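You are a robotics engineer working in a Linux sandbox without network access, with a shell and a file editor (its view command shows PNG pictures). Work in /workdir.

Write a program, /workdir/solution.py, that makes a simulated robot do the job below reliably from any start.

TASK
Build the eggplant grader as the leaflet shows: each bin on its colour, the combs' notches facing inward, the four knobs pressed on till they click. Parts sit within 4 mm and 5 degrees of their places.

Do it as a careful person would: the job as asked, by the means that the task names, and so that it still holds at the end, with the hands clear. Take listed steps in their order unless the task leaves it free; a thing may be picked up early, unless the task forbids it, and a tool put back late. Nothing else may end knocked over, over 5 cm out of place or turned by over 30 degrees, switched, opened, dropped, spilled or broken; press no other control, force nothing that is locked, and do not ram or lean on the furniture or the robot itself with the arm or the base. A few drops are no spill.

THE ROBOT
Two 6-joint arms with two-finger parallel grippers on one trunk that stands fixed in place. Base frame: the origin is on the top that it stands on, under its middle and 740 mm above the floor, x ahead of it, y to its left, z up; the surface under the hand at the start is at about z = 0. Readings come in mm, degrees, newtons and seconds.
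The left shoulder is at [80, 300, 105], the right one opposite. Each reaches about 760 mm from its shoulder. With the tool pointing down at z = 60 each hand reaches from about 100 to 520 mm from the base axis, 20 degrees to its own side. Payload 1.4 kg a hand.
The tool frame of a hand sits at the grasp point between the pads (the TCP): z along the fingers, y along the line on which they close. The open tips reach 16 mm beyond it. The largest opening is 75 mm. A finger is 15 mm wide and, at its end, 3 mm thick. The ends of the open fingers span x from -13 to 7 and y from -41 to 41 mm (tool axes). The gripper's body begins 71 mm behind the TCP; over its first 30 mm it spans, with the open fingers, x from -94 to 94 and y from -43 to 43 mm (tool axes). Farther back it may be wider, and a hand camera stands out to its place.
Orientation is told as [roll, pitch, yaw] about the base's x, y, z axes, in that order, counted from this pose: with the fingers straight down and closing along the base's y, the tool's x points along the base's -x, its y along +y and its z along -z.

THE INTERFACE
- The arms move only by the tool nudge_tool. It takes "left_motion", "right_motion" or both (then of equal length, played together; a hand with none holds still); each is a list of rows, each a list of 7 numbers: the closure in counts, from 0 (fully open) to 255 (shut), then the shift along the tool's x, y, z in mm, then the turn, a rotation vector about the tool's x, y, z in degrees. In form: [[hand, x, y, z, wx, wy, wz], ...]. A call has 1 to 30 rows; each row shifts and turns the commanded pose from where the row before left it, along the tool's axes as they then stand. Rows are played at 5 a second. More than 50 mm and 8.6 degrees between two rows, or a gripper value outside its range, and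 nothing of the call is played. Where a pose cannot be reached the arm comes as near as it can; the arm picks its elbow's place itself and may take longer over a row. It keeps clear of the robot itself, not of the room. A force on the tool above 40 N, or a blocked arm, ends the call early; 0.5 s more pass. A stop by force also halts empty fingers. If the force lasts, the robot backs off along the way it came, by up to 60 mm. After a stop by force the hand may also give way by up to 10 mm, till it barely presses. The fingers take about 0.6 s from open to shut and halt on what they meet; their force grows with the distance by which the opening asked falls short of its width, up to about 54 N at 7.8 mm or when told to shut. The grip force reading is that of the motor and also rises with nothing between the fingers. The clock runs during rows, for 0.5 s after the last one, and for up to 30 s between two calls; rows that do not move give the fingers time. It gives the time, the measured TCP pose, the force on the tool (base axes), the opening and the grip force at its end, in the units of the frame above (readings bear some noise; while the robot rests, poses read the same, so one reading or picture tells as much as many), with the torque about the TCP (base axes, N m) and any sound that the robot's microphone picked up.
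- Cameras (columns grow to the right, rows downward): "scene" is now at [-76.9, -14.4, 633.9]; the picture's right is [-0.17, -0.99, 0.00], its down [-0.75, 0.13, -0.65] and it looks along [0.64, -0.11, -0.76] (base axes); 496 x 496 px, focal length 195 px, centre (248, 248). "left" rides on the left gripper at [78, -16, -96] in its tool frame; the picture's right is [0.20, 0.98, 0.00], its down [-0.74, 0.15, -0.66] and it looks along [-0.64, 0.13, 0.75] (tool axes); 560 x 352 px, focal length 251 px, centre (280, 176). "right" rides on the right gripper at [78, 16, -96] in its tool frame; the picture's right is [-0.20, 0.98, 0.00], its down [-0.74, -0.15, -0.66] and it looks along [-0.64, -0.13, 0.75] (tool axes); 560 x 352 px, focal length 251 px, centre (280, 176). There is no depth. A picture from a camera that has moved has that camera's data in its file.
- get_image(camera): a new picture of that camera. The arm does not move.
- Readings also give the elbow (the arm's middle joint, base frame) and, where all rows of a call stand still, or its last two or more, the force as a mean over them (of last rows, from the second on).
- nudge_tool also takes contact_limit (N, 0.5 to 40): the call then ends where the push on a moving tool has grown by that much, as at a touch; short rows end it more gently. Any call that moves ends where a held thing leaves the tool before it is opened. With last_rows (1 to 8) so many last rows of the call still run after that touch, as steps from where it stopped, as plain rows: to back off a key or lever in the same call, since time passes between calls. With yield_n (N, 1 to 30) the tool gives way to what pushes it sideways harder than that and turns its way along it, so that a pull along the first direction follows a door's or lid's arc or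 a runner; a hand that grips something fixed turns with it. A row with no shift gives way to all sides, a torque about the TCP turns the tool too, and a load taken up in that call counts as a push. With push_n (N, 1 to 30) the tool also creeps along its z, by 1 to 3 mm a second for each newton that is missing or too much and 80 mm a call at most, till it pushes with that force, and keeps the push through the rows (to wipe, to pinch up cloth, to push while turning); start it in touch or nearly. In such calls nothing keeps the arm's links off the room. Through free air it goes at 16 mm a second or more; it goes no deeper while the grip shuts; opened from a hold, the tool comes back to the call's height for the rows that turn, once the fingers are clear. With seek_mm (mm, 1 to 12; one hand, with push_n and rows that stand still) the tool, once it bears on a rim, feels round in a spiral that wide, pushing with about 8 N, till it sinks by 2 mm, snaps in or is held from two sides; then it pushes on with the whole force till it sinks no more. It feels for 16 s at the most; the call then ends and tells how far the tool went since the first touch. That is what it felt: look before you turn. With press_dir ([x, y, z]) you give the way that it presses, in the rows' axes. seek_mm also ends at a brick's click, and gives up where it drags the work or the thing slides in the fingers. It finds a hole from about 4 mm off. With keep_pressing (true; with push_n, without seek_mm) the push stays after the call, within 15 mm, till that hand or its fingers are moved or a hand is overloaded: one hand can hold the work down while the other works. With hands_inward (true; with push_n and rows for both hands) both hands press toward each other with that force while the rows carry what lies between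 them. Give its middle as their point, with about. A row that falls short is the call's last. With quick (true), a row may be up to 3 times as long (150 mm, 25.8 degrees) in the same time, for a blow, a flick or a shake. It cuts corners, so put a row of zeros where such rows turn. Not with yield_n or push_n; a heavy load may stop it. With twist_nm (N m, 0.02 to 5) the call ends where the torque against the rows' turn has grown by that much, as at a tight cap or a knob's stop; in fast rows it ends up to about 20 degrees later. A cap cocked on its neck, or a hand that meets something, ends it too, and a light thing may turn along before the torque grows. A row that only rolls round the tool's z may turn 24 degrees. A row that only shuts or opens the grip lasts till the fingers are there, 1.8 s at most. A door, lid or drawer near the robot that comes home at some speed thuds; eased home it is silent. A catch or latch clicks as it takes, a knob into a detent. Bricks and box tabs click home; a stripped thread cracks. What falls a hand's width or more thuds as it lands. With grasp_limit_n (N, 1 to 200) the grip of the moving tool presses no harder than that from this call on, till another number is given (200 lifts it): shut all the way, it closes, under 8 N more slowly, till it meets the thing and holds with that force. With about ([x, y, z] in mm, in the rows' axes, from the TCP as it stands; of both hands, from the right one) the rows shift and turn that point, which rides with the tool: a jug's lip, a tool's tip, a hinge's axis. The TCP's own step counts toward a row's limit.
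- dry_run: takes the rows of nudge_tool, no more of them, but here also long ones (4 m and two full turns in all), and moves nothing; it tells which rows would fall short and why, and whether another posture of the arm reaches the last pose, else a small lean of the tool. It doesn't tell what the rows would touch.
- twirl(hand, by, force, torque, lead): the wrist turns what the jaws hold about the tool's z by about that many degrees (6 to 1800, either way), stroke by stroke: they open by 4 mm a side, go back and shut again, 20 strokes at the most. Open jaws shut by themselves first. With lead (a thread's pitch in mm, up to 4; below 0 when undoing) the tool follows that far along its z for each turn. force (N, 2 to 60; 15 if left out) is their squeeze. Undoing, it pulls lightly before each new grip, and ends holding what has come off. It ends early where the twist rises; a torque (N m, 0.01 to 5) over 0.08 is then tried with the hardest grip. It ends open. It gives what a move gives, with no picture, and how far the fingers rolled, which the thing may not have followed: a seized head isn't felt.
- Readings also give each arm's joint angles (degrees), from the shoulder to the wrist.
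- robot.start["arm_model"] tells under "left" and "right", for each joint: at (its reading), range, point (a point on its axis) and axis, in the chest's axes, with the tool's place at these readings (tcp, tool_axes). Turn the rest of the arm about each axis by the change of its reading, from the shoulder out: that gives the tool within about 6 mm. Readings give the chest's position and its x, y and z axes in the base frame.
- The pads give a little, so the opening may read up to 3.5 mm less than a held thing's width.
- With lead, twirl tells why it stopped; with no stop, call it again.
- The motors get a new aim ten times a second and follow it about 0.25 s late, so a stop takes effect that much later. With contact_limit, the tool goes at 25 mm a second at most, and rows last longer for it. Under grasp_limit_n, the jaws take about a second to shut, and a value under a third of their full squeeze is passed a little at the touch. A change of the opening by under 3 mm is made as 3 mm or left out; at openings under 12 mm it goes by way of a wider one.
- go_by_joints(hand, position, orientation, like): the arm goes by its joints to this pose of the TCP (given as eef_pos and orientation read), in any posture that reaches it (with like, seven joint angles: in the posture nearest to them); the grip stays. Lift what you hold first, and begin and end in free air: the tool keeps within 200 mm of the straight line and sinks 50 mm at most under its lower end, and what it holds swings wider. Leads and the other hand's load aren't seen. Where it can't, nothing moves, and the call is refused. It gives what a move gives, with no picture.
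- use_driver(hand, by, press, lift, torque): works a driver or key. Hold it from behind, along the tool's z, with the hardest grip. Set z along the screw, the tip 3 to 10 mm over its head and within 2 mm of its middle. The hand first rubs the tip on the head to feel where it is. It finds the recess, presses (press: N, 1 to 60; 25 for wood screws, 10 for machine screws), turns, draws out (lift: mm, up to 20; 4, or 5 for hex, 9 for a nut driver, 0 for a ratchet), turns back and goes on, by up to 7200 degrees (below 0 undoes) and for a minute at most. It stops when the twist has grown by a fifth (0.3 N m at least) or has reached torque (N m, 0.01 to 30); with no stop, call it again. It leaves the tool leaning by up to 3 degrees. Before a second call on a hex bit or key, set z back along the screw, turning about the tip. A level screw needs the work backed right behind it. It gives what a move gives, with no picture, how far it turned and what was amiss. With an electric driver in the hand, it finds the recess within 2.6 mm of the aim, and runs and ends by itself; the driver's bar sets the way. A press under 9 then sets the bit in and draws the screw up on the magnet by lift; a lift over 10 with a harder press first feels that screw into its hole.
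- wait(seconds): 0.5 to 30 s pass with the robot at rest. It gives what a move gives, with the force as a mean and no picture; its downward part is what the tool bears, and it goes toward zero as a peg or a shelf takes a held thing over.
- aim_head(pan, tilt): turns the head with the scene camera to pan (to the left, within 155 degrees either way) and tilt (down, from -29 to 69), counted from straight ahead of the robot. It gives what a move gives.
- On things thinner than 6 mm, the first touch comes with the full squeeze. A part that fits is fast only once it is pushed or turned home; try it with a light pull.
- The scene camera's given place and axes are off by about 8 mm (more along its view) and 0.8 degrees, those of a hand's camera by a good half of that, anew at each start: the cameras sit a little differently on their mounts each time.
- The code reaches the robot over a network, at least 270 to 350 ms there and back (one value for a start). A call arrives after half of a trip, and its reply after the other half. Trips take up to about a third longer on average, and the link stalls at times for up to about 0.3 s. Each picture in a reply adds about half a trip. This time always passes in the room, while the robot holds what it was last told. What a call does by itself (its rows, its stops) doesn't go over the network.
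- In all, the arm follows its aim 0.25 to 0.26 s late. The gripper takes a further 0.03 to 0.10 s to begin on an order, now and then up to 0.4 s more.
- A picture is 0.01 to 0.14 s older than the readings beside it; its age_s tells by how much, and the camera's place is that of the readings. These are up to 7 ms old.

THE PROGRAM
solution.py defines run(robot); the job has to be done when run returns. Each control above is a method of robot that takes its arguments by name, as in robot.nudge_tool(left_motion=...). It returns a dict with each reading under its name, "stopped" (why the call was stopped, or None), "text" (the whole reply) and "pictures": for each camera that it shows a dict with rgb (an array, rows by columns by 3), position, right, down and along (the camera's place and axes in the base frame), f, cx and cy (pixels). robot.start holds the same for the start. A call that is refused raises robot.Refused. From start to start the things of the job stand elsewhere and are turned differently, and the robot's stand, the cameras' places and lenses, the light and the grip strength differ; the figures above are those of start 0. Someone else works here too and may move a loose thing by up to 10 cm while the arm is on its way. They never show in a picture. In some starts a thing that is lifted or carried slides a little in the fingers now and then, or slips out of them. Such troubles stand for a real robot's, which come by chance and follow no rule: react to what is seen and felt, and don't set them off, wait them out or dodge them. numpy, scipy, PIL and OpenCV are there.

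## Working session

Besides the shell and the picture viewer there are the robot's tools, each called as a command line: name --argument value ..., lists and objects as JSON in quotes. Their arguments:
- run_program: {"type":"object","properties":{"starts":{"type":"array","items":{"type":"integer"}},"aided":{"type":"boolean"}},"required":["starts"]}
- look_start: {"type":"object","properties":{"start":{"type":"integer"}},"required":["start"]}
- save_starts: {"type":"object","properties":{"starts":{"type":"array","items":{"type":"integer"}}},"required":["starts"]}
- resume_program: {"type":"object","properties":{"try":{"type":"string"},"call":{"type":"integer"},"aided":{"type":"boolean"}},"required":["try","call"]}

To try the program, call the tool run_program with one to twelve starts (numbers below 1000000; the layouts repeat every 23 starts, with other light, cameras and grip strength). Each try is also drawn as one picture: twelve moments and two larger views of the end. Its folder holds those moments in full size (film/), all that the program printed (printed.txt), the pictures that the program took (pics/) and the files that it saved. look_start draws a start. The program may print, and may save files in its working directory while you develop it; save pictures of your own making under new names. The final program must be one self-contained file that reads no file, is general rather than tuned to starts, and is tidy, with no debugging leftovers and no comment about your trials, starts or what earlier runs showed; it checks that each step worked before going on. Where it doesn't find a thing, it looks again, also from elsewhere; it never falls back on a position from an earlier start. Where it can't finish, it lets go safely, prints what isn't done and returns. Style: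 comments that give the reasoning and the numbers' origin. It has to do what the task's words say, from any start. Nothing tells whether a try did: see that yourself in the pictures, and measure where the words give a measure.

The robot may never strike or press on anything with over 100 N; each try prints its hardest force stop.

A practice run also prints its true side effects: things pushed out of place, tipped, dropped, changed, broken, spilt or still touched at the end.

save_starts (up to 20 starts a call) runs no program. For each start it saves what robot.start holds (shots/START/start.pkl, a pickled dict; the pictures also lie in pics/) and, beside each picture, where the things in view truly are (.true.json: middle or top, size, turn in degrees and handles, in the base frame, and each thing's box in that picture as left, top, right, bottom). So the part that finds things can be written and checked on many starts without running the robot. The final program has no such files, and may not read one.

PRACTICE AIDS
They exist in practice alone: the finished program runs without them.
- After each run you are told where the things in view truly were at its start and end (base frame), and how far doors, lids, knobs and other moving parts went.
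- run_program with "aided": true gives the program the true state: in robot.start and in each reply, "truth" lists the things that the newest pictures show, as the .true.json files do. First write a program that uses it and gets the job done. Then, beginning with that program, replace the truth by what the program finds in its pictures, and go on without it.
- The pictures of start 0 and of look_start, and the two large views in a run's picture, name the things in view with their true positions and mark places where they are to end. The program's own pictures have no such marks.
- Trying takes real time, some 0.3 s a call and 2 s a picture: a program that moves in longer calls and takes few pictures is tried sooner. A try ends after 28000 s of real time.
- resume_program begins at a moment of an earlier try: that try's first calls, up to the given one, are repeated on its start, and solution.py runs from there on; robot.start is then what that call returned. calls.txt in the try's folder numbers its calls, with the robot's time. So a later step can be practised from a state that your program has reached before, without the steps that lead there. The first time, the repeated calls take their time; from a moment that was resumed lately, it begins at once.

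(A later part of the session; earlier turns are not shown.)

```bash
cd /workdir && awk '$2>1000 && $2<1560' runs/048_start162/calls.txt | awk '{printf "%s:%s:%s ", $1,$2,substr($4,1,3)}' | fold -w 220; echo; ls runs/048_start162/pics | tail -5; ls runs/048_start162/pics | head -8; cat dev/p85_fitter.py
```

```text
467:1001.0:nud 468:1004.5:nud 469:1004.9:get 470:1006.5:go_ 471:1013.0:nud 472:1013.4:get 473:1015.5:nud 474:1015.9:get 475:1018.0:nud 476:1019.5:nud 477:1019.9:get 478:1021.8:nud 479:1023.3:nud 480:1024.8:nud 481:1027.1
:nud 482:1027.5:get 483:1029.6:nud 484:1036.4:nud 485:1038.1:nud 486:1044.7:nud 487:1045.1:get 488:1047.6:nud 489:1048.0:get 490:1050.3:nud 491:1051.7:nud 492:1053.2:nud 493:1054.9:nud 494:1057.4:nud 495:1057.8:get 496:1
065.0:nud 497:1065.4:get 498:1067.4:nud 499:1074.8:nud 500:1075.2:get 501:1077.5:nud 502:1078.0:get 503:1078.9:get 504:1081.1:nud 505:1082.6:nud 506:1082.9:get 507:1086.1:nud 508:1086.4:get 509:1089.1:nud 510:1090.6:nud 
511:1092.0:nud 512:1093.5:nud 513:1095.0:nud 514:1096.5:nud 515:1098.0:nud 516:1099.4:nud 517:1100.9:nud 518:1102.3:nud 519:1102.7:get 520:1105.2:nud 521:1106.8:nud 522:1108.3:nud 523:1110.1:nud 524:1110.5:get 525:1113.3
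:nud 526:1114.8:nud 527:1116.2:nud 528:1117.9:nud 529:1119.4:nud 530:1120.9:nud 531:1122.4:nud 532:1124.0:nud 533:1125.5:nud 534:1127.0:nud 535:1128.5:nud 536:1130.0:nud 537:1131.5:nud 538:1133.0:nud 539:1134.8:nud 540:1
135.2:get 541:1138.8:nud 542:1140.7:nud 543:1142.8:nud 544:1145.6:nud 545:1146.8:go_ 546:1148.4:nud 547:1148.8:get 548:1151.3:nud 549:1151.7:get 550:1160.0:nud 551:1160.4:get 552:1163.1:nud 553:1163.5:get 554:1164.6:get 
555:1167.6:nud 556:1169.1:nud 557:1170.6:nud 558:1172.1:nud 559:1172.5:get 560:1175.5:nud 561:1177.2:nud 562:1178.7:nud 563:1180.2:nud 564:1180.7:get 565:1184.3:nud 566:1185.8:nud 567:1187.3:nud 568:1188.8:nud 569:1190.9
:nud 570:1191.3:get 571:1195.2:nud 572:1196.7:nud 573:1198.4:nud 574:1199.8:nud 575:1200.2:get 576:1203.9:nud 577:1205.4:nud 578:1206.8:nud 579:1208.3:nud 580:1209.8:nud 581:1211.4:nud 582:1211.8:get 583:1215.9:nud 584:1
216.2:get 585:1220.8:nud 586:1222.2:nud 587:1224.0:nud 588:1226.2:nud 589:1226.6:get 590:1230.1:get 591:1237.0:nud 592:1243.7:nud 593:1244.8:go_ 594:1251.3:nud 595:1251.7:get 596:1259.9:nud 597:1262.2:nud 598:1262.5:get 
599:1272.3:nud 600:1276.6:nud 601:1277.0:get 602:1287.1:nud 603:1291.2:nud 604:1291.5:get 605:1300.1:nud 606:1300.5:get 607:1311.8:nud 608:1314.9:nud 609:1315.3:get 610:1322.6:nud 611:1323.0:get 612:1333.4:nud 613:1333.8
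:get 614:1341.1:nud 615:1341.5:get 616:1347.3:nud 617:1352.0:nud 618:1352.4:get 619:1355.1:nud 620:1355.4:get 621:1358.0:nud 622:1359.4:nud 623:1360.9:nud 624:1362.4:nud 625:1363.9:nud 626:1365.7:nud 627:1368.2:nud 628:1
368.6:get 629:1377.5:nud 630:1381.1:nud 631:1381.5:get 632:1389.5:nud 633:1393.2:nud 634:1393.6:get 635:1396.0:nud 636:1396.4:get 637:1405.6:nud 638:1406.0:get 639:1410.3:nud 640:1410.8:get 641:1411.9:get 642:1416.1:nud 
643:1417.6:nud 644:1419.1:nud 645:1420.6:nud 646:1422.1:nud 647:1423.6:nud 648:1424.0:get 649:1427.8:nud 650:1428.2:get 651:1433.1:nud 652:1433.4:get 653:1438.2:nud 654:1439.7:nud 655:1441.2:nud 656:1442.7:nud 657:1443.1
:get 658:1447.4:nud 659:1447.7:get 660:1451.5:nud 661:1453.0:nud 662:1454.5:nud 663:1456.0:nud 664:1457.4:nud 665:1458.9:nud 666:1460.5:nud 667:1461.9:nud 668:1463.4:nud 669:1464.8:nud 670:1466.3:nud 671:1467.8:nud 672:1
469.2:nud 673:1470.8:nud 674:1472.6:nud 675:1473.1:get 676:1478.2:nud 677:1479.7:nud 678:1481.2:nud 679:1482.7:nud 680:1485.2:nud 681:1485.6:get 682:1489.3:get 683:1495.3:nud 684:1501.8:nud 685:1508.8:nud 686:1511.6:nud 
687:1512.0:get 688:1514.7:go_ 689:1518.5:nud 690:1519.0:get 691:1528.8:nud 692:1535.1:nud 693:1535.5:get 694:1541.7:nud 695:1542.0:get 696:1551.9:nud 697:1552.3:get 698:1558.2:nud 
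994_right.png
995_left.json
995_left.png
998_left.json
998_left.png
000_left.json
000_left.png
000_right.json
000_right.png
000_scene.json
000_scene.png
010_scene.json
010_scene.png


# ---------------------------------------------------------------------------
# Picking a part up and putting it into its seat
# ---------------------------------------------------------------------------

HELD_BACK = 3.0              # mm: a hand that stays so far above its aim has set its part on a rim


class Fitter:
    def __init__(self, world, planner, scout):
        self.world, self.planner, self.scout = world, planner, scout

    def install(self, part, seat):
        """Bring a part to its seat, or else a step nearer to it."""
        move = None
        try:
            for thing in [taker.root() for taker in seat.takers()[:1]] + [part]:
                if thing.missed:
                    self.scout.find_again(thing)
            move = self.planner.move(part, seat)
            if not move:
                part.forget()                      # it may not even be what it was taken for
                raise Mishap(f"no way to take the {part.name} to its place")
            if self.pick(part, move):
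                self.put(part, move.arm, move.seat)
        except Mishap:
            part.failures.append(move)
            raise

    def inspect(self, seats, votes=None):
        """Look the seats over till the pictures agree, and empty those whose part is not in place.

        votes: what earlier pictures told of each.  Where a click was heard, that tells it better than any.
        """
        def undecided(seat):
            return abs(sum(votes[seat])) < (2 if -1 in votes[seat] else 1)

        votes = {seat: (votes or {}).get(seat, []) for seat in seats if not seat.clicks}
        self.world.at_work = [seat.parent.root() for seat in seats[:1]]
        doubters = {seat: [] for seat in votes}    # pictures from the same side err alike
        for seat in list(votes) * 3:
            middle = apply(seat.pose(), seat.part.shape.hull()).mean(0)
            eye = undecided(seat) and self.scout.look_at(middle, seat.part, doubters[seat][-1:])
            for other in filter(undecided, votes) if eye else ():
                votes[other].append(self.world.verdict(eye, other.part, other))
                doubters[other] += [eye.camera()[:3, 3]] * (votes[other][-1] < 0)
        for seat in votes:
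            if sum(votes[seat]) < 0:
                print(f"the {seat.part.name} is not in its place")
                seat.part.forget()
                seat.part = None
            else:
                seat.part.missed = False

    def free_hands(self):
        """Put down on the table what a hand still holds, or note that it is gone."""
        for arm in self.world.arms:
            part = arm.held
            if part and arm.gripping():
                arm.lift = part.grips.weight
                arm.go(self.planner.way_out(arm, arm.pose(), 25), step=5, free=False)
                spot = self.planner.put_down_spot(arm)
                if not spot:
                    raise Mishap(f"no room to put the {part.name} down")
                self.put(part, arm, spot)
                part.forget()                      # it may not be the way up that it is believed to be
            elif part:
                part.forget()
                arm.held, arm.lift = None, 0.0
                arm.open_to(part.grips.wide)
                arm.go(self.planner.way_out(arm, arm.pose(), 25), free=False)

    def lower_and_let_go(self, arm):
        """The last resort for a held part: straight down till it touches something."""
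        part = arm.held
        height = apply(part.pose(), part.shape.hull())[:, 2].min()
        arm.go(raised(arm.pose(), -height), step=5, free=False, contact_limit=6)
        arm.held, arm.lift = None, 0.0
        arm.open_to(part.grips.wide)
        arm.go(backed(arm.pose()), step=6, free=False)

    def pick(self, part, move):
        """Take a part and lift it.  False if it turned out to lie elsewhere."""
        world, scout, arm, grips = self.world, self.scout, move.arm, part.grips
        world.at_work = [part]
        scout.rest(world.other(arm))
        arm.open_to(grips.wide)
        planned = part.pose()
        scout.travel(arm, arm.solve(backed(planned @ move.grasp)))
        for back in (22, 8):
            world.look(arm)
            shift, angle = gap(part.pose(), planned)
            if back > 8 and 0 < part.seen < 0.62 and not (part.parent or part.fallen):
                part.forget()                      # moved along its length, it still shows half of its edges
            if not part.found() or part.missed or shift > 12 or angle > 6 and part.period > 1:
                arm.go(backed(planned @ move.grasp), step=6, free=False)
                return False
            there = arm.go(backed(part.pose() @ move.grasp, back), step=6)
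            if not there:
                break
        if not there or arm.settle(part.pose() @ move.grasp, 1.0) > 4:
            arm.go(backed(arm.pose()), step=6, free=False)
            raise Mishap(f"the hand does not get to the {part.name}")
        arm.open_to(0)
        if not max(grips.width - 5, 0.8) < arm.width < grips.width + 2:
            arm.open_to(grips.wide)
            part.forget()
            arm.go(backed(arm.pose()), step=6)
            raise Mishap(f"the fingers missed the {part.name}")
        self._take_hold(arm, part, move)
        arm.lift = grips.weight
        arm.go(self.planner.way_out(arm, arm.pose(), 30), step=6, free=False)
        world.look(arm)
        return True

    def _take_hold(self, arm, part, move):
        """Believe that the part goes with the hand, squared up between the pads."""
        part.attach(arm, inv(move.alike))
        arm.held, arm.held_width, grasp, part.fallen = part, arm.width, move.alike @ move.grasp, False
        part.loosen([0.5, 3, 0.5, 2, 0.7, 2])

        def off(x):
            T = part.relative(x) @ grasp
            return np.r_[apply(T, PINCH * UP)[1] / 0.3, T[[0, 2], 1] / np.radians(0.7)]

        self.world.belief.require(off, part.block)

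    def _tool_for(self, part, seat, miss):
        return seat.missed_by(miss) @ inv(part.relative())

    def _post_watcher(self, arm, part, seat, unlike=()):
        """Bring the other hand's camera to where it best shows what the arm's own cannot.  False if that fails."""
        def joints_for(T):
            return np.where(np.isnan(arm.solve(T)), arm.joints(), arm.solve(T))

        watcher, sunk = self.world.other(arm), seat.stages()[0].sunk
        home = self._tool_for(part, seat, 0 * sunk)
        busy = [arm.balls()]
        for T in (home, backed(home)):
            with arm.imagined_at(joints_for(T)):
                busy.append(arm.balls())
        ends = apply(seat.pose(), seat.points()) + (seat.depth if len(seat.ends) == 1 else 0) * UP
        size = np.ptp(ends, axis=0).max()
        watcher.open_to(15)
        with arm.imagined_at(joints_for(self._tool_for(part, seat, sunk + 3 * UP))):
            views = self.planner.best_views(watcher, [ends.mean(0), ends[0], ends[-1]], (135 + 0.2 * size, 260 + 0.4 * size),
                                            part, seat.ends, arm, unlike, others=np.concatenate(busy))
        return self.scout.visit(watcher, views)

    def put(self, part, arm, seat):
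        world, clicks = self.world, self.world.clicks
        for _ in range(2):
            eyes = self._approach(part, arm, seat)
            if self._insert(part, arm, seat, eyes[0]) and self._seat(part, arm, seat):
                break
            arm.go(self.planner.way_out(arm, arm.pose(), seat.depth + 15), step=5, free=False)
            part.loosen(2 * SLIP)
        else:
            raise Mishap(f"the {part.name} does not go into its place")
        if seat.clicks and world.clicks == clicks:
            # A push takes the command some 100 mm beyond the hand, and the robot refuses that near its other arm.
            with suppress(Mishap):
                self.scout.rest(world.other(arm))
            eyes = [arm]
            self._press(part, arm, seat)
        self._let_go(part, arm, seat)
        for eye in eyes[::-1]:
            world.look(eye)
        votes = [world.verdict(eye, part, seat) for eye in eyes if seat.parent and not seat.clicks]
        arm.go(self.planner.way_out(arm, arm.pose(), 0), free=False)
        seat.part = part
        if seat.parent:
            self.inspect([seat], {seat: votes})

    def _carry(self, part, arm, seat):
        """Take the part to the free air above its seat, and after it if someone moves the base meanwhile."""
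        world, base = self.world, seat.parent and seat.parent.root()
        for _ in range(4):
            lost = base and base.missed
            if lost:
                self.scout.find_again(base)
            world.at_work, planned = [part] + seat.takers(), seat.pose()
            if joint_room(arm.solve(self._tool_for(part, seat, np.zeros((1, 3))))) < -3:
                break
            above = self._tool_for(part, seat, seat.stages()[0].hover[:1] * [0, 0, 1])
            self.scout.travel(arm, arm.solve(self.planner.way_out(arm, above, 16)))
            world.look(arm)
            # A base just found from a good view outweighs this one.  A bin's foot has some 8 mm to the rails.
            if (lost or not base or not base.missed) and gap(seat.pose(), planned)[0] < 8:
                return
        raise Mishap(f"the {part.name} does not get over its place")

    def _approach(self, part, arm, seat):
        """Bring the part close over its seat.  Gives the cameras that watch it, the better one first."""
        self._carry(part, arm, seat)
        world, eyes = self.world, [arm]
        if not seat.roomy and self._post_watcher(arm, part, seat):
            eyes.insert(0, world.other(arm))
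            blur = self.planner.blur(eyes[0], part, seat.ends)[:, 0, 0]
            seat.ends = [seat.ends[k] for k in np.argsort(blur)]      # the end that shows better goes in first
            world.look(eyes[0])
        arm.go(self._tool_for(part, seat, seat.stages()[0].hover + 6 * UP), step=5)
        for eye in eyes[::-1]:
            world.look(eye)
        return eyes

    def _insert(self, part, arm, seat, eye):
        """Get each end of the part into its opening; false if that fails.

        The wrist is too soft to slide a part about on a rim, so one that lands there is lifted and aimed anew.
        If it slides up to a stop, there is only one way to err lengthwise: the first end is too near
        that stop, or else the second is kept out because the first has not come up to it.
        """
        stages = seat.stages()
        hunts = [Hunt(stage.window) for stage in stages]
        end = steps = 0
        for _ in range(9):
            stage, aside = stages[end], np.zeros((len(seat.ends), 3))
            aside[end:, :2] = hunts[end].aim()
            aside[:, 1] += 0.55 * seat.slide * steps
            if end and seat.slide:
                arm.go(self._tool_for(part, seat, stage.hover + aside), step=2.5, free=False)
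            else:
                self._hover(part, arm, seat, end, stage.hover + aside, eye)
            held_back = self._sink(part, arm, seat, end, stage.sunk + aside)
            self.world.look(eye)
            done = min(seat.ends_in(part.pose()), end if held_back else 2)
            if not seat.parent or done == len(seat.ends) and not part.missed:
                return True
            if part.missed:
                return False
            done = min(done, len(stages) - 1)
            if done == end:
                steps = np.clip(steps + (-1 if end else 1), -3, 3)
                hunts[end].failed((seat.miss(part.pose()) - stage.hover)[end, :2])
                # One camera tells little along its line of sight, so it is moved when the misses add up.
                if hunts[end].misses % 3 == 0 and not seat.roomy and self._post_watcher(arm, part, seat, eye.camera()[:3, 3]):
                    eye, hunts[end] = self.world.other(arm), Hunt(stage.window)
                    self.world.look(eye)
            end = done
        return False

    def _sink(self, part, arm, seat, end, miss):
        """Lower one end into its opening.  True if it is felt to rest on a pin's tip, which tells its height.

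        The arm gives about 1 mm to the newton, so these few millimetres press only lightly.
        """
        def above_tip(x):
            return (part.pose(x) @ np.r_[seat.points()[end], 1] - seat.parent.pose(x) @ top)[2:3] / 0.6

        aim = self._tool_for(part, seat, miss)
        arm.go(aim, step=2.5, free=False)
        self._touched(part, seat)
        if seat.roomy or seat.slide or arm.pose()[2, 3] - aim[2, 3] < HELD_BACK:
            return False
        top = seat.relative() @ np.r_[seat.points()[end] + seat.depth * UP, 1]
        if abs(seat.miss(part.pose())[end, 2] - seat.depth) < 4.5:
            arm.shake()
            self.world.belief.require(above_tip, uses(part, seat.parent))
        return True

    def _hover(self, part, arm, seat, end, miss, eye):
        """Hold one end right over its opening.  Friction stops the joints a little differently each time."""
        looked = False
        for count in range(14):
            off = (seat.miss(part.pose()) - miss)[end]
            if max(np.hypot(*off[:2] / seat.window), abs(off[2]) / 3) > 0.4 + 0.03 * count:
                arm.go(self._tool_for(part, seat, miss), step=4)
                looked = False
            elif looked or not seat.parent:
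                return
            else:
                self.world.look(eye)
                looked = True

    def _touched(self, part, seat):
        part.loosen(PIVOT)
        for taker in seat.takers():
            taker.loosen(taker.give)

    def _seat(self, part, arm, seat):
        """Lower the part all the way, in the middle of its play.  False if the hand stays too high for that.

        An end on a rim would keep the part's middle up by half the depth, however it turns in the fingers.
        """
        arm.go(self._tool_for(part, seat, np.zeros((1, 3))), step=3, free=False)
        if np.abs(seat.miss(part.pose())).max() > 1.5:
            arm.go(self._tool_for(part, seat, 2.5 * UP[None]), step=3)
        arm.lift = 0.0
        arm.go(self._tool_for(part, seat, np.zeros((1, 3))), step=3, free=False)
        if seat.miss(part.pose())[:, 2].mean() < max(0.38 * seat.depth, 3.8) or not seat.parent:
            return True
        arm.lift = part.grips.weight
        return False

    def _press(self, part, arm, seat):
        """Press ever harder till it clicks.  Friction takes a sixth, so the last step stays under the stop at 40 N."""
        clicks, home = self.world.clicks, self._tool_for(part, seat, np.zeros((1, 3)))
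        for force in (16, 22, 28, 34, 39, 43):
            arm.lift = -force
            if not arm.go(home, free=False) or self.world.clicks > clicks:
                break
        arm.lift = 0.0
        arm.go(home, free=False)
        if self.world.clicks == clicks:
            raise Mishap(f"the {part.name} does not click")

    def _let_go(self, part, arm, seat):
        arm.held = None
        arm.open_to(part.grips.loose)
        self._touched(part, seat)
        part.attach(seat.parent)
        part.loosen(spread(1.0, 1.5, 2.0, 0.5))          # it settles as the fingers open
        part.rests_at(seat.relative(), seat.window[0])
        if seat.falls:
            part.forget()
        arm.go(backed(arm.pose(), 30), step=6)
```

```bash
cd /workdir && cat dev/p90_job.py; cat mont.py; cat build.sh; cat dev/debug.py
```

```text
# ---------------------------------------------------------------------------
# The job
# ---------------------------------------------------------------------------

PATIENCE = 2700.0            # s for one step of the leaflet: six times what it takes if nothing goes wrong


class Job:
    def __init__(self, robot):
        self.world = world = World(robot)
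        self.planner = Planner(world)
        self.scout = Scout(world, self.planner)
        self.fitter = Fitter(world, self.planner, self.scout)

        # Big things come first: what is found is masked in the search for the rest.
        self.leaflet = world.add(Thing, "leaflet", leaflet_shape(), grain=6, period=360)
        self.base = world.add(Thing, "base", base_shape(), grain=6, period=360)
        self.base.give = spread(0.6, 0, 0, 0.2)
        grips = bin_grips(bin_shape("red"))
        self.bins = [world.add(Part, f"{colour} bin", bin_shape(colour), grips, colour, grain=5) for colour in CELLS]
        holder = world.add(Thing, "comb holder", holder_shape(), period=360)
        self.combs = []
        for colour, T in (("green", flat(-27, 0, 0, HOLDER_FLOOR)), ("white", flat(27, 0, 180, HOLDER_FLOOR))):
            shape = comb_shape(colour)
            self.combs.append(world.add(Part, f"{colour} comb", shape, comb_grips(shape, colour), colour))
            self.combs[-1].put(holder, T, [0.8, 2, 0.2, 0.2, 0.3, 0.4])
            self.combs[-1].give = np.array([0.4, 0.4, 0.05, 0.05, 1.2, 0.2])       # it rocks in its slot
        rack = world.add(Thing, "rod rest", rack_shape(), grain=3, period=360)
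        grips = rod_grips(rod_shape())
        self.rods = [world.add(Part, "rod", rod_shape(), grips, grain=3) for _ in RACK_SLOTS]
        for rod, x in zip(self.rods, RACK_SLOTS):
            rod.put(rack, pose((x, 0, RACK_HEIGHT)), [0.4, 1, 0.2, 0.1, 0.1, 0.2])
        grips = keeper_grips(keeper_shape())       # shadows look like a keeper bar, so it needs more proof
        self.keepers = [world.add(Part, "keeper bar", keeper_shape(), grips, topples=[90], grain=3.5, proof=0.76)
                        for _ in range(2)]
        grips = knob_grips(knob_shape())
        self.knobs = [world.add(Part, "knob", knob_shape(), grips, topples=[90, 180], grain=2.5, period=1)
                      for _ in range(4)]
        self.seats = set()                         # those of the steps begun so far

    def prepare(self):
        world, scout = self.world, self.scout
        for arm in world.arms:             # straight up and back from the table
            arm.run_through([REST])
        scout.overview(0.65)
        for thing in (self.leaflet, self.base):
            if not thing.found():
                raise Mishap(f"the {thing.name} is not to be seen")
            thing.confirmed = True
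        for arm in world.arms:
            scout.tune(arm, self.base)
        world.look(world.head)
        scout.survey()

    @contextmanager
    def imagined_built(self):
        """For as long as this lasts, believe that all but the knobs is in its place."""
        saved, seated = self.world.save(), []
        for seat in self.bin_seats() + self.comb_seats() + self.rod_seats() + self.keeper_seats():
            seated.append(next(part for part in seat.parts if part not in seated))
            seated[-1].put(seat.parent, seat.relative(), np.zeros(6))
        try:
            yield
        finally:
            self.world.restore(saved)

    def bring_forward(self, knob):
        """Put a knob aside while that is easy, if the grader would wall it in later."""
        planner, seats = self.planner, self.knob_seats()

        def handy(T, enough):
            return enough(move and move.cost < 4 for move in (planner.direct(knob, T, seat) for seat in seats))

        spots = sorted(planner.free_spots(knob, 150), key=partial(planner.ease, knob, knob.pose()))
        with self.imagined_built():
            spot = not handy(knob.pose(), any) and next((spot for spot in spots if handy(spot.pose(), all)), None)
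        if spot:
            with suppress(Mishap):         # there is another chance when its turn comes
                self.fill([spot])

    def build(self):
        """The leaflet's steps.  The bins are looked over again before the rods shut them in."""
        for knob in self.knobs:
            self.bring_forward(knob)
        bins = self.bin_seats()
        for seats in (bins, bins + self.comb_seats(), self.rod_seats(), self.keeper_seats(), self.knob_seats()):
            self.seats.update(seats)
            for _ in range(3):
                self.fill(seats)
                self.fitter.inspect(seats)
                if all(seat.part for seat in seats):
                    break
            else:
                self.fill(seats)

    def fill(self, seats):
        """Fill the empty seats, and deal with whatever goes wrong on the way."""
        deadline = self.world.time + PATIENCE
        for _ in range(12 + 3 * len(seats)):
            if all(seat.part for seat in seats) or self.world.time > deadline:
                break
            try:
                self.fitter.free_hands()
                for thing in self.world.things:
                    if thing.anchor is None:
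                        self.scout.find_again(thing)
                self.fitter.install(*self.next_step(seats))
            except Mishap as mishap:
                print(f"{mishap}; trying anew")
        if not all(seat.part for seat in seats):
            raise Mishap("too many tries have failed")

    def next_step(self, seats):
        """The first empty seat and its part; but of parts that are all alike, a fallen one or else the easiest."""
        empty = [seat for seat in seats if not seat.part]
        empty = [seat for seat in empty if seat.parts == empty[0].parts]
        parts = [part for part in empty[0].parts if part not in [seat.part for seat in seats]]
        ease = np.array([[self.planner.ease(part, part.pose(), seat) for seat in empty] for part in parts]).clip(0, 20)
        rows, columns = linear_sum_assignment(ease)
        delay = np.array([12 * len(part.failures) - 40 * (part.fallen and None not in part.failures) for part in parts])
        k = (ease[rows, columns] + delay[rows]).argmin()
        return parts[rows[k]], empty[columns[k]]

    def leave(self):
        """End with the hands empty and drawn in, whatever has gone before.  One arm may be in the other's way at first."""
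        for _ in range(3):
            with suppress(Mishap):
                self.fitter.free_hands()
        for arm in self.world.arms * 2:
            try:
                if arm.held:
                    self.fitter.lower_and_let_go(arm)
                self.scout.rest(arm)
            except Mishap as mishap:
                print(mishap)

    def left_over(self):
        seated = [seat.part for seat in self.seats if seat.part and seat.part.found() and seat.holds(seat.part.pose())]
        return [part.name for part in self.world.things if isinstance(part, Part) and part not in seated]

    def bin_seats(self):
        """From the far end on: each is held by the wall that faces the cells still empty."""
        base = self.base
        store = np.mean([part.pose()[:3, 3] for part in self.bins], 0)
        ends = [((0, y, 0), base) for y in (-BIN_FOOT[1], BIN_FOOT[1])]
        return [Seat([part], base, flat(CELLS[part.colour], 0, 0, BOARD), RIB_HEIGHT, ends, (2.5, 2.5), lift=BIN_HEIGHT + 15)
                for part in self.bins[::1 if apply(inv(base.pose()), store)[0] > 0 else -1]]

    def comb_seats(self):
        ends = [((0, y, 0), self.base) for y in (-90, 90)]
        return [Seat([part], self.base, flat(side * SLOT, 0, 90 + 90 * side, BOARD), RAIL_TOP - BOARD, ends, (1.0, 3.0), 2.5)
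                for part, side in zip(self.combs, (-1, 1))]

    def rod_seats(self):
        return [RodSeat(self.rods, self.base, self.combs, number) for number in range(4)]

    def keeper_seats(self):
        return [Seat(self.keepers, comb, pose(COMB_TOP[comb.colour] * UP), PIN_LENGTH, [((0, y, 0), comb) for y in (-PIN, PIN)])
                for comb in self.combs]

    def knob_seats(self):
        return [Seat(self.knobs, comb, pose((0, y, COMB_TOP[comb.colour] + KEEPER_HEIGHT)), PIN_LENGTH - KEEPER_HEIGHT,
                     [((0, 0, 0), comb)], clicks=True) for comb in self.combs for y in (-PIN, PIN)]


def run(robot):
    job = Job(robot)
    try:
        job.prepare()
        job.build()
    except Mishap as mishap:
        print(f"giving up: {mishap}")
    job.leave()
    print("not built in: " + ", ".join(job.left_over()) if job.left_over() else "the grader is built")
import sys,cv2,numpy as np
# usage: mont.py out cols scale files...
out=sys.argv[1];cols=int(sys.argv[2]);sc=float(sys.argv[3]);fs=sys.argv[4:]
ims=[]
for f in fs:
    crop=None
    if '@' in f:
        f,c=f.split('@');crop=list(map(int,c.split(',')))
    im=cv2.imread(f)
    if crop: im=im[crop[1]:crop[3],crop[0]:crop[2]]
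    im=cv2.resize(im,None,fx=sc,fy=sc,interpolation=cv2.INTER_CUBIC if sc>1 else cv2.INTER_AREA)
    cv2.putText(im,'/'.join(f.split('/')[-3:]).replace('pics/','').replace('.png',''),(3,12),0,0.42,(0,255,255),1)
    ims.append(im)
h=max(i.shape[0] for i in ims);w=max(i.shape[1] for i in ims)
rows=(len(ims)+cols-1)//cols
M=np.zeros((rows*h,cols*w,3),np.uint8)
for k,i in enumerate(ims): M[k//cols*h:k//cols*h+i.shape[0],k%cols*w:k%cols*w+i.shape[1]]=i
cv2.imwrite(out,M)
#!/bin/bash
# build.sh            -> final solution.py;  build.sh x_name -> with debug layer and that experiment's run()
cd /workdir
if [ -z "$1" ]; then cat dev/p[0-9]*.py > solution.py; else cat dev/p[0-9]*.py dev/debug.py dev/$1.py > solution.py; fi
python3 -m py_compile solution.py && wc -l solution.py


# ===== development only =====
import pickle, time, os, traceback
np.set_printoptions(precision=1, suppress=True, linewidth=200)
exec(open('/workdir/dev/draw.py').read())
DBG = dict(n=0, calls=0, t0=time.time(), pics=0)
def log(*a):
    print('[%d p%d %.0fs]' % (DBG['calls'], DBG['n'], time.time() - DBG['t0']), *a, file=DBG.setdefault('f', open('log.txt', 'a')), flush=True)
def state(w):
    own = w.things + w.arms
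    return dict(x=w.belief.x.copy(), P=w.belief.P.copy(),
                things=[(own.index(t.parent) if t.parent else None, t.anchor, t.confirmed, t.missed) for t in w.things], viewpoints=[list(t.viewpoints) for t in w.things], at_work=[own.index(t) for t in w.at_work],
                arms=[dict({k: np.copy(getattr(a, k)) for k in ('read', 'moments', 'lead', 'lag', 'command', 'given_mount')}, lift=a.lift, lifting=a.lifting, held_width=a.held_width, width=a.width, closure=a.closure,
                           command_known=a.command_known, held=own.index(a.held) if a.held else None) for a in w.arms], head=w.head.picture.camera)
def set_state(w, s):
    own = w.things + w.arms
    w.belief.x, w.belief.P = s['x'].copy(), s['P'].copy()
    for t, (p, a, c, m) in zip(w.things, s['things']):
        t.parent, t.anchor, t.confirmed, t.missed = (None if p is None else own[p]), a, c, m
    for t, v in zip(w.things, s.get('viewpoints', [[]] * 99)): t.viewpoints = list(v)
    w.at_work = [own[i] for i in s.get('at_work', [])]
    for a, d in zip(w.arms, s['arms']):
        for k, v in d.items(): setattr(a, k, v)
        a.held = None if d['held'] is None else own[d['held']]
    w.head.picture.camera = s['head']
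def begin(robot, resume=None):
    '''resume: (run folder name, calls)'''
    spy = Spy(robot)
    if resume:
        d = '/workdir/runs/' + resume[0]
        spy.start = pickle.load(open(d + '/start.pkl' if os.path.exists(d + '/start.pkl') else '/workdir/shots/%s/start.pkl' % d.split('start')[1], 'rb'))
    pickle.dump({k: v for k, v in spy.start.items()}, open('start.pkl', 'wb'))
    job = Job(spy)
    if resume:
        f = d + ('/after_%03d.pkl' % resume[1] if len(resume) == 2 else '/snap/%03d_after.pkl' % resume[2])
        set_state(job.world, pickle.load(open(f, 'rb'))); DBG['calls'] = resume[1]
    pickle.dump(state(job.world), open('first.pkl', 'wb')); DBG['world'] = job.world
    return job
def checkpoint(w):
    pickle.dump(state(w), open('after_%03d.pkl' % DBG['calls'], 'wb'))
class Spy:
    def __init__(s, r): s.r = r; s.start = r.start; s.Refused = r.Refused
    def __getattr__(s, name):
        def call(**k):
            DBG['calls'] += 1
            if DBG['calls'] > globals().get('CAP', 1500): raise RuntimeError('call cap')
            r = getattr(s.r, name)(**k); DBG['last'] = r
            if r.get('stopped') or 'out of reach' in r['text'] or 'heard' in r['text']: log('CALL', name, r.get('stopped'), ' | '.join(l for l in r['text'].split('\n') if not l.startswith(('left_', 'right_', 'chest', 'head', 't:', 'left j', 'right j')))[:400])
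            return r
        return call
def wrap_method(cls, name, after=None, before=None):
    f = getattr(cls, name)
    def g(self, *a, **k):
        if before: before(self, *a, **k)
        r = f(self, *a, **k)
        if after: after(self, r, *a, **k)
        return r
    setattr(cls, name, g)
def _snap(w, r, eye):
    DBG['n'] += 1
    os.makedirs('snap', exist_ok=True)
    d = DBG['last']['pictures'][eye.name]
    pickle.dump(dict(state=state(w), eye=eye.name, pic=d, calls=DBG['calls'], truth=DBG['last'].get('truth')), open('snap/%03d.pkl' % DBG['n'], 'wb'))
def _after(w, eye):
    pickle.dump(state(w), open('snap/%03d_after.pkl' % DBG['n'], 'wb'))
def short(t): return t.name.replace(' ', '')[:7]
TRUE_NAME = {'bin': 'size bin', 'comb': ('tall comb', 'short comb'), 'rod': 'grading rod', 'bar': 'keeper bar', 'knob': 'push knob'}
def versus(w, part, truth):
    '''true middle in the base's axes, estimate minus truth'''
    if isinstance(truth, dict): truth = truth.get('things')
    for t in truth or []:
        if t['name'] == 'grader base': DBG['base'] = t
    if not truth or 'base' not in DBG or not part.found(): return ''
    B = flat(*DBG['base']['centre'][:2], DBG['base']['yaw']); mine = inv(w.things[1].pose()) @ part.pose()
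    mid = apply(mine, (part.shape.low + part.shape.high) / 2)
    c = [(np.linalg.norm(apply(inv(B), t['centre']) - mid), i) for i, t in enumerate(truth) if t['name'] in TRUE_NAME[part.name.split()[-1]]]
    if not c or min(c)[0] > 40: return ''
    t = truth[min(c)[1]]; true = apply(inv(B), t['centre'])
    zs = apply(mine, part.shape.hull())[:, 2]
    return 'TRUE %s z%s tilt %s | est-true %s z %.1f %.1f' % (true, t['foot_top_z'], t['tilt'], mid - true, zs.min(), zs.max())
def _study(w, r, eye):
    for a in w.arms:
        if a.held: DBG['part'] = a.held
    v = versus(w, DBG['part'], DBG['last'].get('truth')) if 'part' in DBG else ''
    if v: log('        ', v)
    _after(w, eye); log('  look', eye.name, ' '.join(short(t) for t in w.things if t.seen), 'MISSED ' + ' '.join(short(t) for t in w.things if t.missed) if any(t.missed for t in w.things) else '')
def _find(w, r, eye, t, *a, **k):
    _after(w, eye)
    if r: log('  found', t.name, eye.name, '%.2f' % r, t.pose()[:3, 3], '%.0f' % yaw_of(t.pose()))
if not globals().get('OFFLINE'):
    wrap_method(World, 'snap', _snap)
    wrap_method(World, 'study', _study)
    wrap_method(World, 'find', _find)
    wrap_method(World, 'sight_fingers', lambda w, r, arm: (_after(w, arm), log('  fingers', arm.name, r, w.belief.x[arm.mount])))
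    wrap_method(World, 'align', lambda w, r, eye, t: (_after(w, eye), log('  align', eye.name, '%.2f' % r, w.belief.x[eye.offset], t.pose()[:3, 3])))
    _bp = best_pose
    def best_pose(gl, shape, *a):
        T, score = _bp(gl, shape, *a)
        log('  guess %.2f' % score, np.array([100 * g.score(T[None], 1.6)[0] for g in gl]).astype(int), apply(T, shape.middle()), 'yaw %.0f' % yaw_of(T), 'up', 10 * T[2, :3])
        return T, score
    def _located(s, r, part):
        _after(s.world, None); log(' LOCATED' if r else ' NOT LOCATED', part.name, versus(s.world, part, DBG['last'].get('truth')))
    wrap_method(Scout, 'locate', _located, before=lambda s, part: log(' locate', part.name, part.last_pose[:3, 3]))
    wrap_method(World, 'verify', lambda w, r, eye, t: r and (_after(w, eye), log('  confirmed', t.name, t.pose()[:3, 3], '%.0f' % yaw_of(t.pose()))))
    wrap_method(Planner, 'route', lambda p, r, arm, goal, *a, **k: log('  route', arm.name, None if r is None else len(r), fk(arm.name, goal)[:3, 3]))
    wrap_method(Mishap, '__init__', lambda e, r, *a: log('MISHAP', *a))
def tool_info(T):
    return 'lean %.0f' % np.degrees(np.arccos(-T[2, 2]))
def _go(a, r, T, **k):
    d = difference(a.pose(), T)
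    log('    go', a.name, r, 'err', d, 'F', a.force, 'w %.1f' % a.width)
def _ends_in(s, r, T):
    log('   ENDS IN', r, s.miss(T).ravel())
if not globals().get('OFFLINE'):
    wrap_method(Fitter, 'install', before=lambda f, part, seat: log('INSTALL', part.name, part.pose()[:3, 3], '->', seat.pose()[:3, 3]))
    wrap_method(Planner, 'move', lambda p, r, part, seat, *a: log(' move', None if not r else '%s cost %.1f %s %s grasp %s %s' % (r.arm.name, r.cost, 'direct' if r.seat is seat else 'via %s' % r.seat.T[:2, 3], tool_info(part.pose() @ r.grasp), apply(r.grasp, PINCH * UP), tool_info(r.seat.pose() @ r.alike @ r.grasp))))
    wrap_method(Arm, 'go', _go)
    wrap_method(Seat, 'ends_in', _ends_in)
    wrap_method(Fitter, '_sink', lambda f, r, part, arm, seat, end, miss: r and log('   HELD BACK', end, seat.miss(part.pose()).ravel()))
    wrap_method(Fitter, '_post_watcher', lambda f, r, part, arm, seat, unlike=(): len(unlike) and log('   REPOST', r))
    wrap_method(Fitter, '_hover', lambda f, r, part, arm, seat, end, miss, eye: log('   hover', end, 'aim', miss[end], 'is', seat.miss(part.pose()).ravel()))
    wrap_method(Fitter, '_take_hold', before=lambda f, arm, part, move: log('  held width %.1f' % arm.width, untwist(inv(arm.pose()) @ part.pose() @ move.grasp)))
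    wrap_method(World, 'verdict', lambda w, r, eye, part, seat: r and log(' verdict' if r > 0 else ' AGAINST', eye.name, part.name, versus(w, part, DBG['last'].get('truth'))))
    wrap_method(Fitter, 'inspect', lambda f, r, seats, *a: log(' SITS', [bool(s.part) for s in seats]))
    wrap_method(Fitter, 'install', lambda f, r, part, seat: pickle.dump(state(f.world), open('after_%03d.pkl' % DBG['calls'], 'wb')))
# ----- event recorder: everything that changes the belief, so that runs can be replayed offline
EVENTS = []
def _ref(w, v):
    own = w.things + w.arms + [w.head, w]
    for i, o in enumerate(own):
        if v is o: return ('@', i)
    if isinstance(v, Move): return ('@move', _ref(w, v.arm), v.grasp, v.alike)
    if isinstance(v, list) and v and isinstance(v[0], Thing): return ('@list', [_ref(w, t) for t in v])
    if isinstance(v, dict): return {k: x for k, x in v.items() if k not in ('pictures', 'truth', 'text')}
    if isinstance(v, Fitter): return ('@fitter',)
    if isinstance(v, Seat): return None
    return v
def _deref(job, v):
    w = job.world
    if isinstance(v, tuple) and v and isinstance(v[0], str):
        if v[0] == '@': return (w.things + w.arms + [w.head, w])[v[1]]
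        if v[0] == '@move': return Move(0, _deref(job, v[1]), v[2], v[3], None)
        if v[0] == '@list': return [_deref(job, t) for t in v[1]]
        if v[0] == '@fitter': return job.fitter
    return v
def record(cls, name):
    f = getattr(cls, name)
    def g(self, *a, **k):
        w = DBG.get('world')
        if w and not DBG.get('depth'):
            EVENTS.append(dict(name=name, args=[_ref(w, v) for v in (self,) + a], kw={n: _ref(w, v) for n, v in k.items()}, calls=DBG['calls'], n=DBG['n'],
                               held=[_ref(w, x.held) for x in w.arms], at_work=[_ref(w, t) for t in w.at_work],
                               found=[t.anchor is not None for t in w.things], confirmed=[t.confirmed for t in w.things]))
        DBG['depth'] = DBG.get('depth', 0) + 1
        try: return f(self, *a, **k)
        finally: DBG['depth'] -= 1
    setattr(cls, name, g)
if not globals().get('OFFLINE'):
    for c, names in ((World, 'note snap study find verify verdict align sight_fingers'), (Fitter, '_take_hold'), (Thing, 'put attach loosen rests_at forget')):
        for name in names.split(): record(c, name)
def save_events():
    pickle.dump(EVENTS, open('events.pkl', 'wb'))

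def shifted(T, d): return pose(T[:3, 3] + d, T[:3, :3])
def tool_pose(p, yaw=0.0, lean=0.0, roll=0.0): return pose(p, rot("z", yaw) @ rot("y", -lean) @ rot("x", roll) @ DOWN)
```

```bash
cd /workdir && ls runs/048_start162/pics/*.png | sed 's/.*\///' | sort -n | awk -F_ '$1>=480 && $1<=700' | tr '\n' ' '; D=runs/048_start162/pics; python3 mont.py v/a.png 4 0.85 $(ls $D/*.png | sort -t/ -k4 -n | awk -F/ '{split($4,a,"_"); if (a[1]>=497 && a[1]<=591) print}' | head -24)
```

```text
481_right.png 486_right.png 488_right.png 493_right.png 498_right.png 500_right.png 505_left.png 506_right.png 512_left.png 514_left.png 522_left.png 525_left.png 527_left.png 530_left.png 535_left.png 541_right.png 543_right.png 549_right.png 551_right.png 554_left.png 556_right.png 557_left.png 560_left.png 562_left.png 574_left.png 579_left.png 595_left.png 602_right.png 604_right.png 607_left.png 609_right.png 610_left.png 615_left.png 620_left.png 626_left.png 631_left.png 638_left.png 640_left.png 646_right.png 647_left.png 652_right.png 655_right.png 658_right.png 662_right.png 664_right.png 667_right.png 669_right.png 671_right.png 673_right.png 676_right.png 679_right.png 687_right.png 690_right.png 693_right.png 695_right.png 697_left.png 699_right.png 700_left.png 
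```

View /workdir/v/a.png

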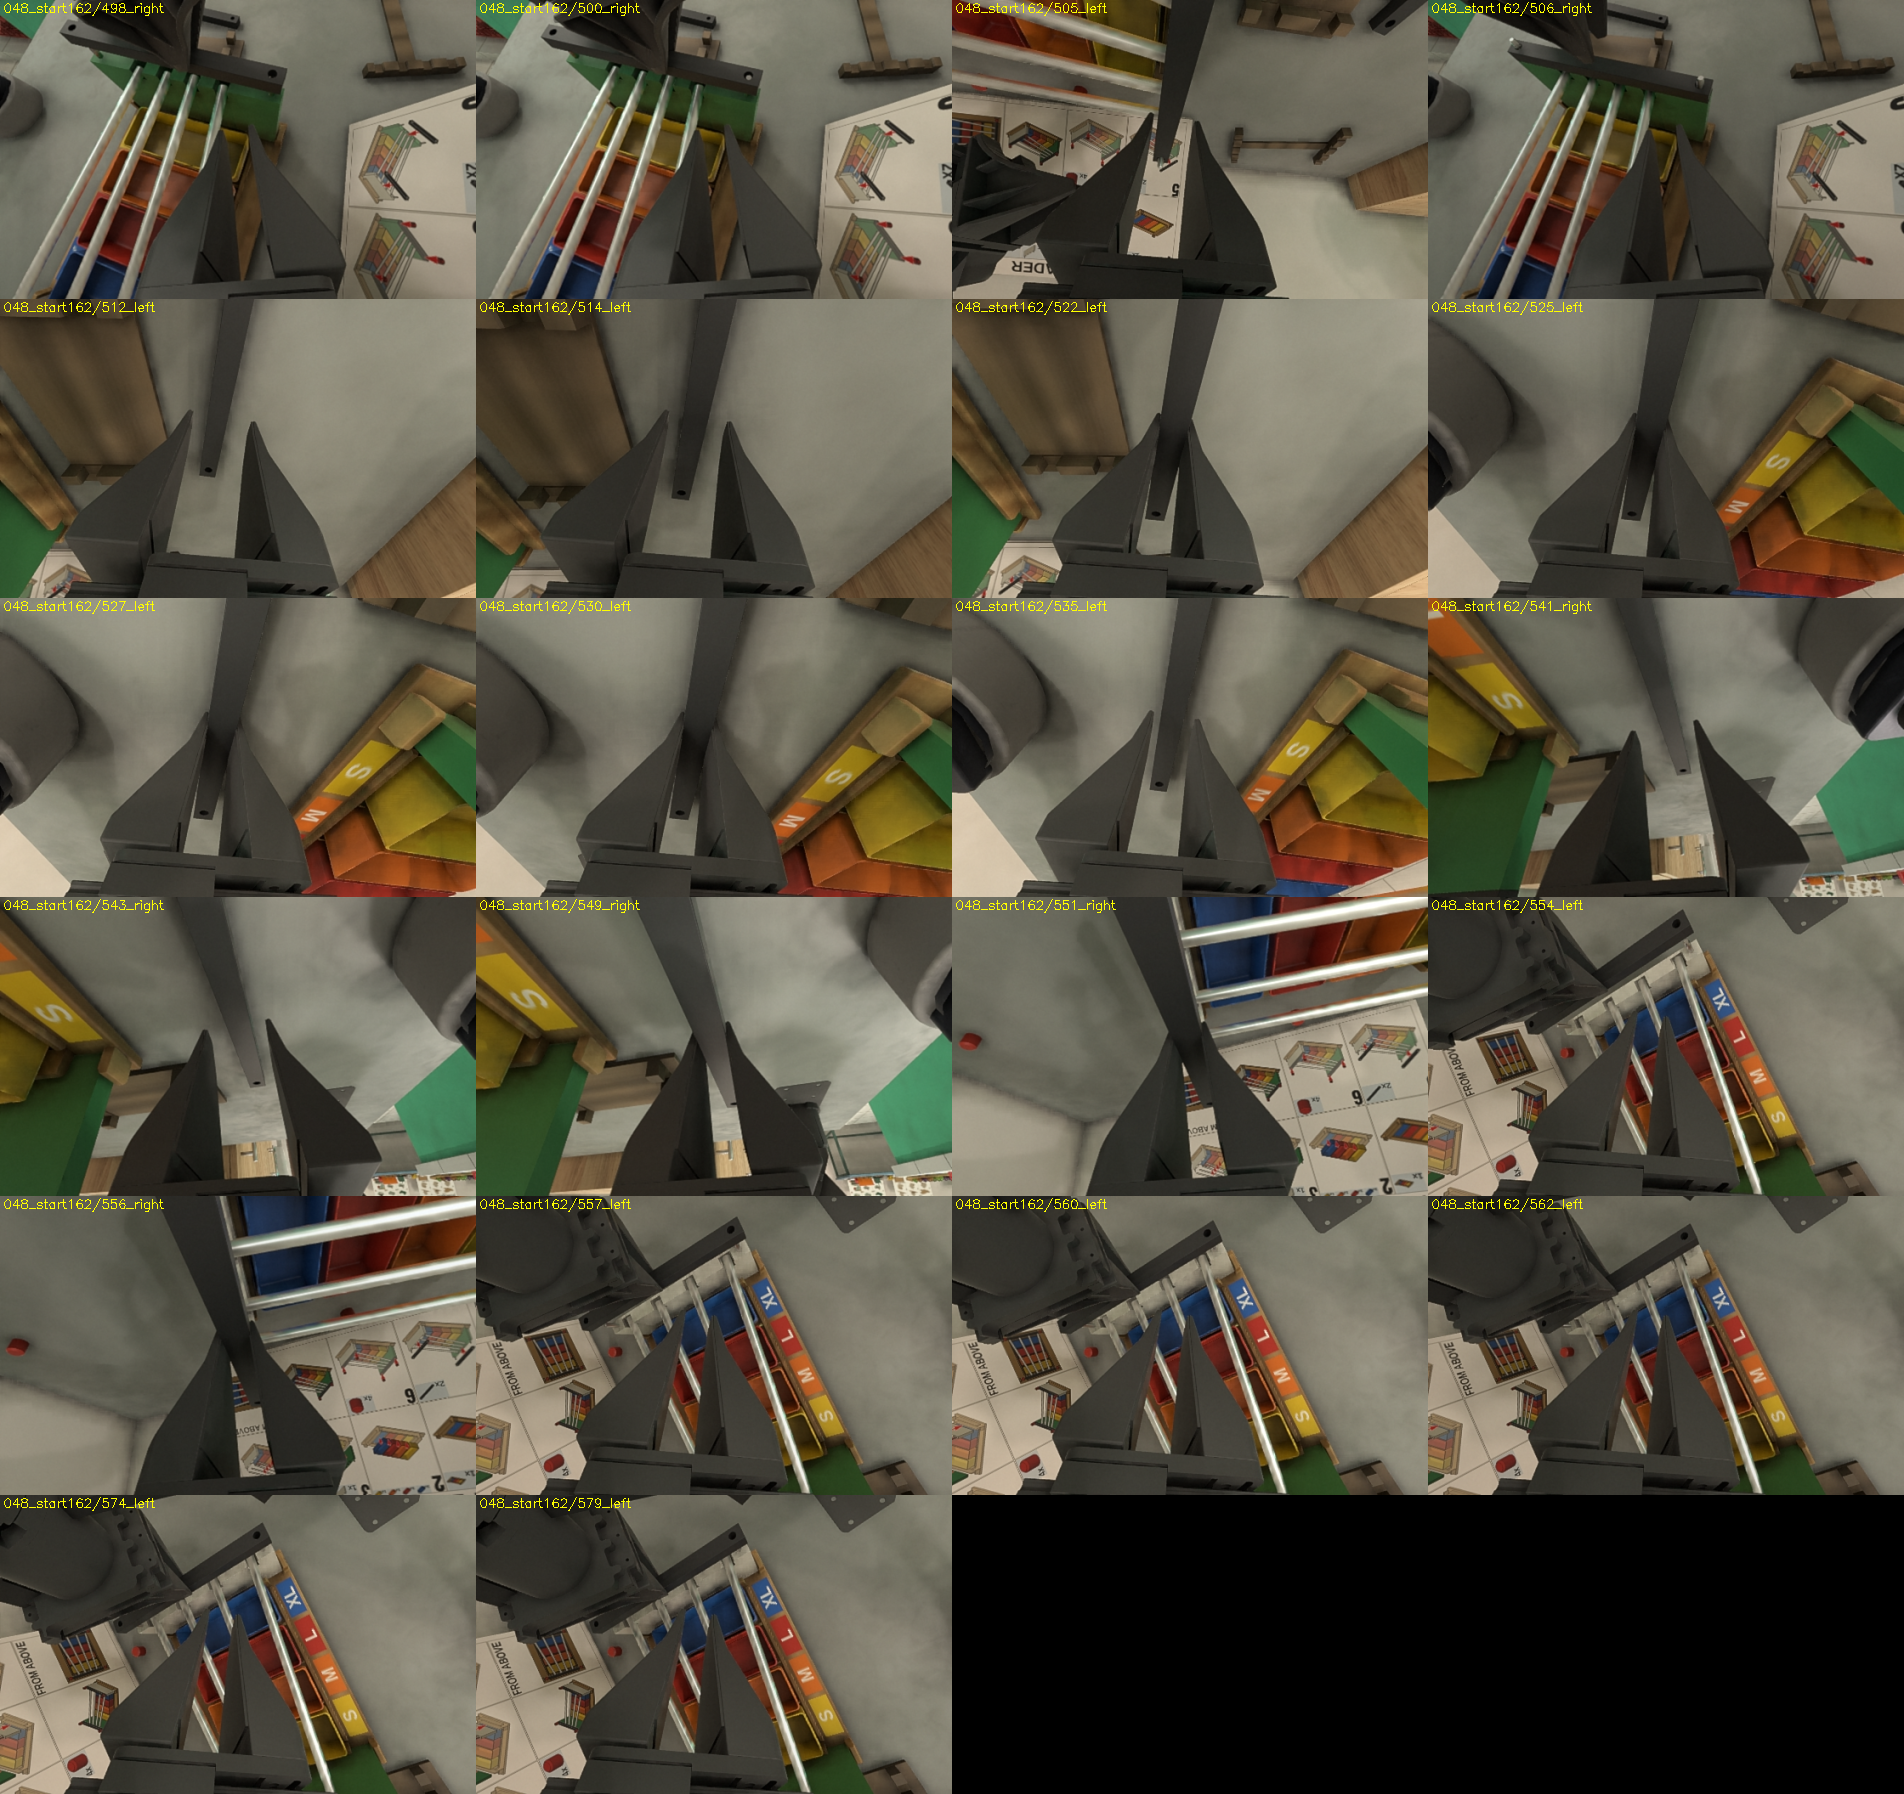

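```bash
cd /workdir && D=runs/048_start162/pics; python3 mont.py v/a.png 4 0.85 $(ls $D/*.png | sort -t/ -k4 -n | awk -F/ '{split($4,a,"_"); if (a[1]>=595 && a[1]<=700) print}' | head -24); cat $D/595_left.json
```

```text
{"position": [218.3, -135.0, 345.7], "right": [-0.7655, 0.5056, -0.3981], "down": [0.534, 0.8443, 0.0455], "along": [0.3591, -0.1778, -0.9162], "f": 251.0, "cx": 280.0, "cy": 176.0, "age_s": 0.121}
```

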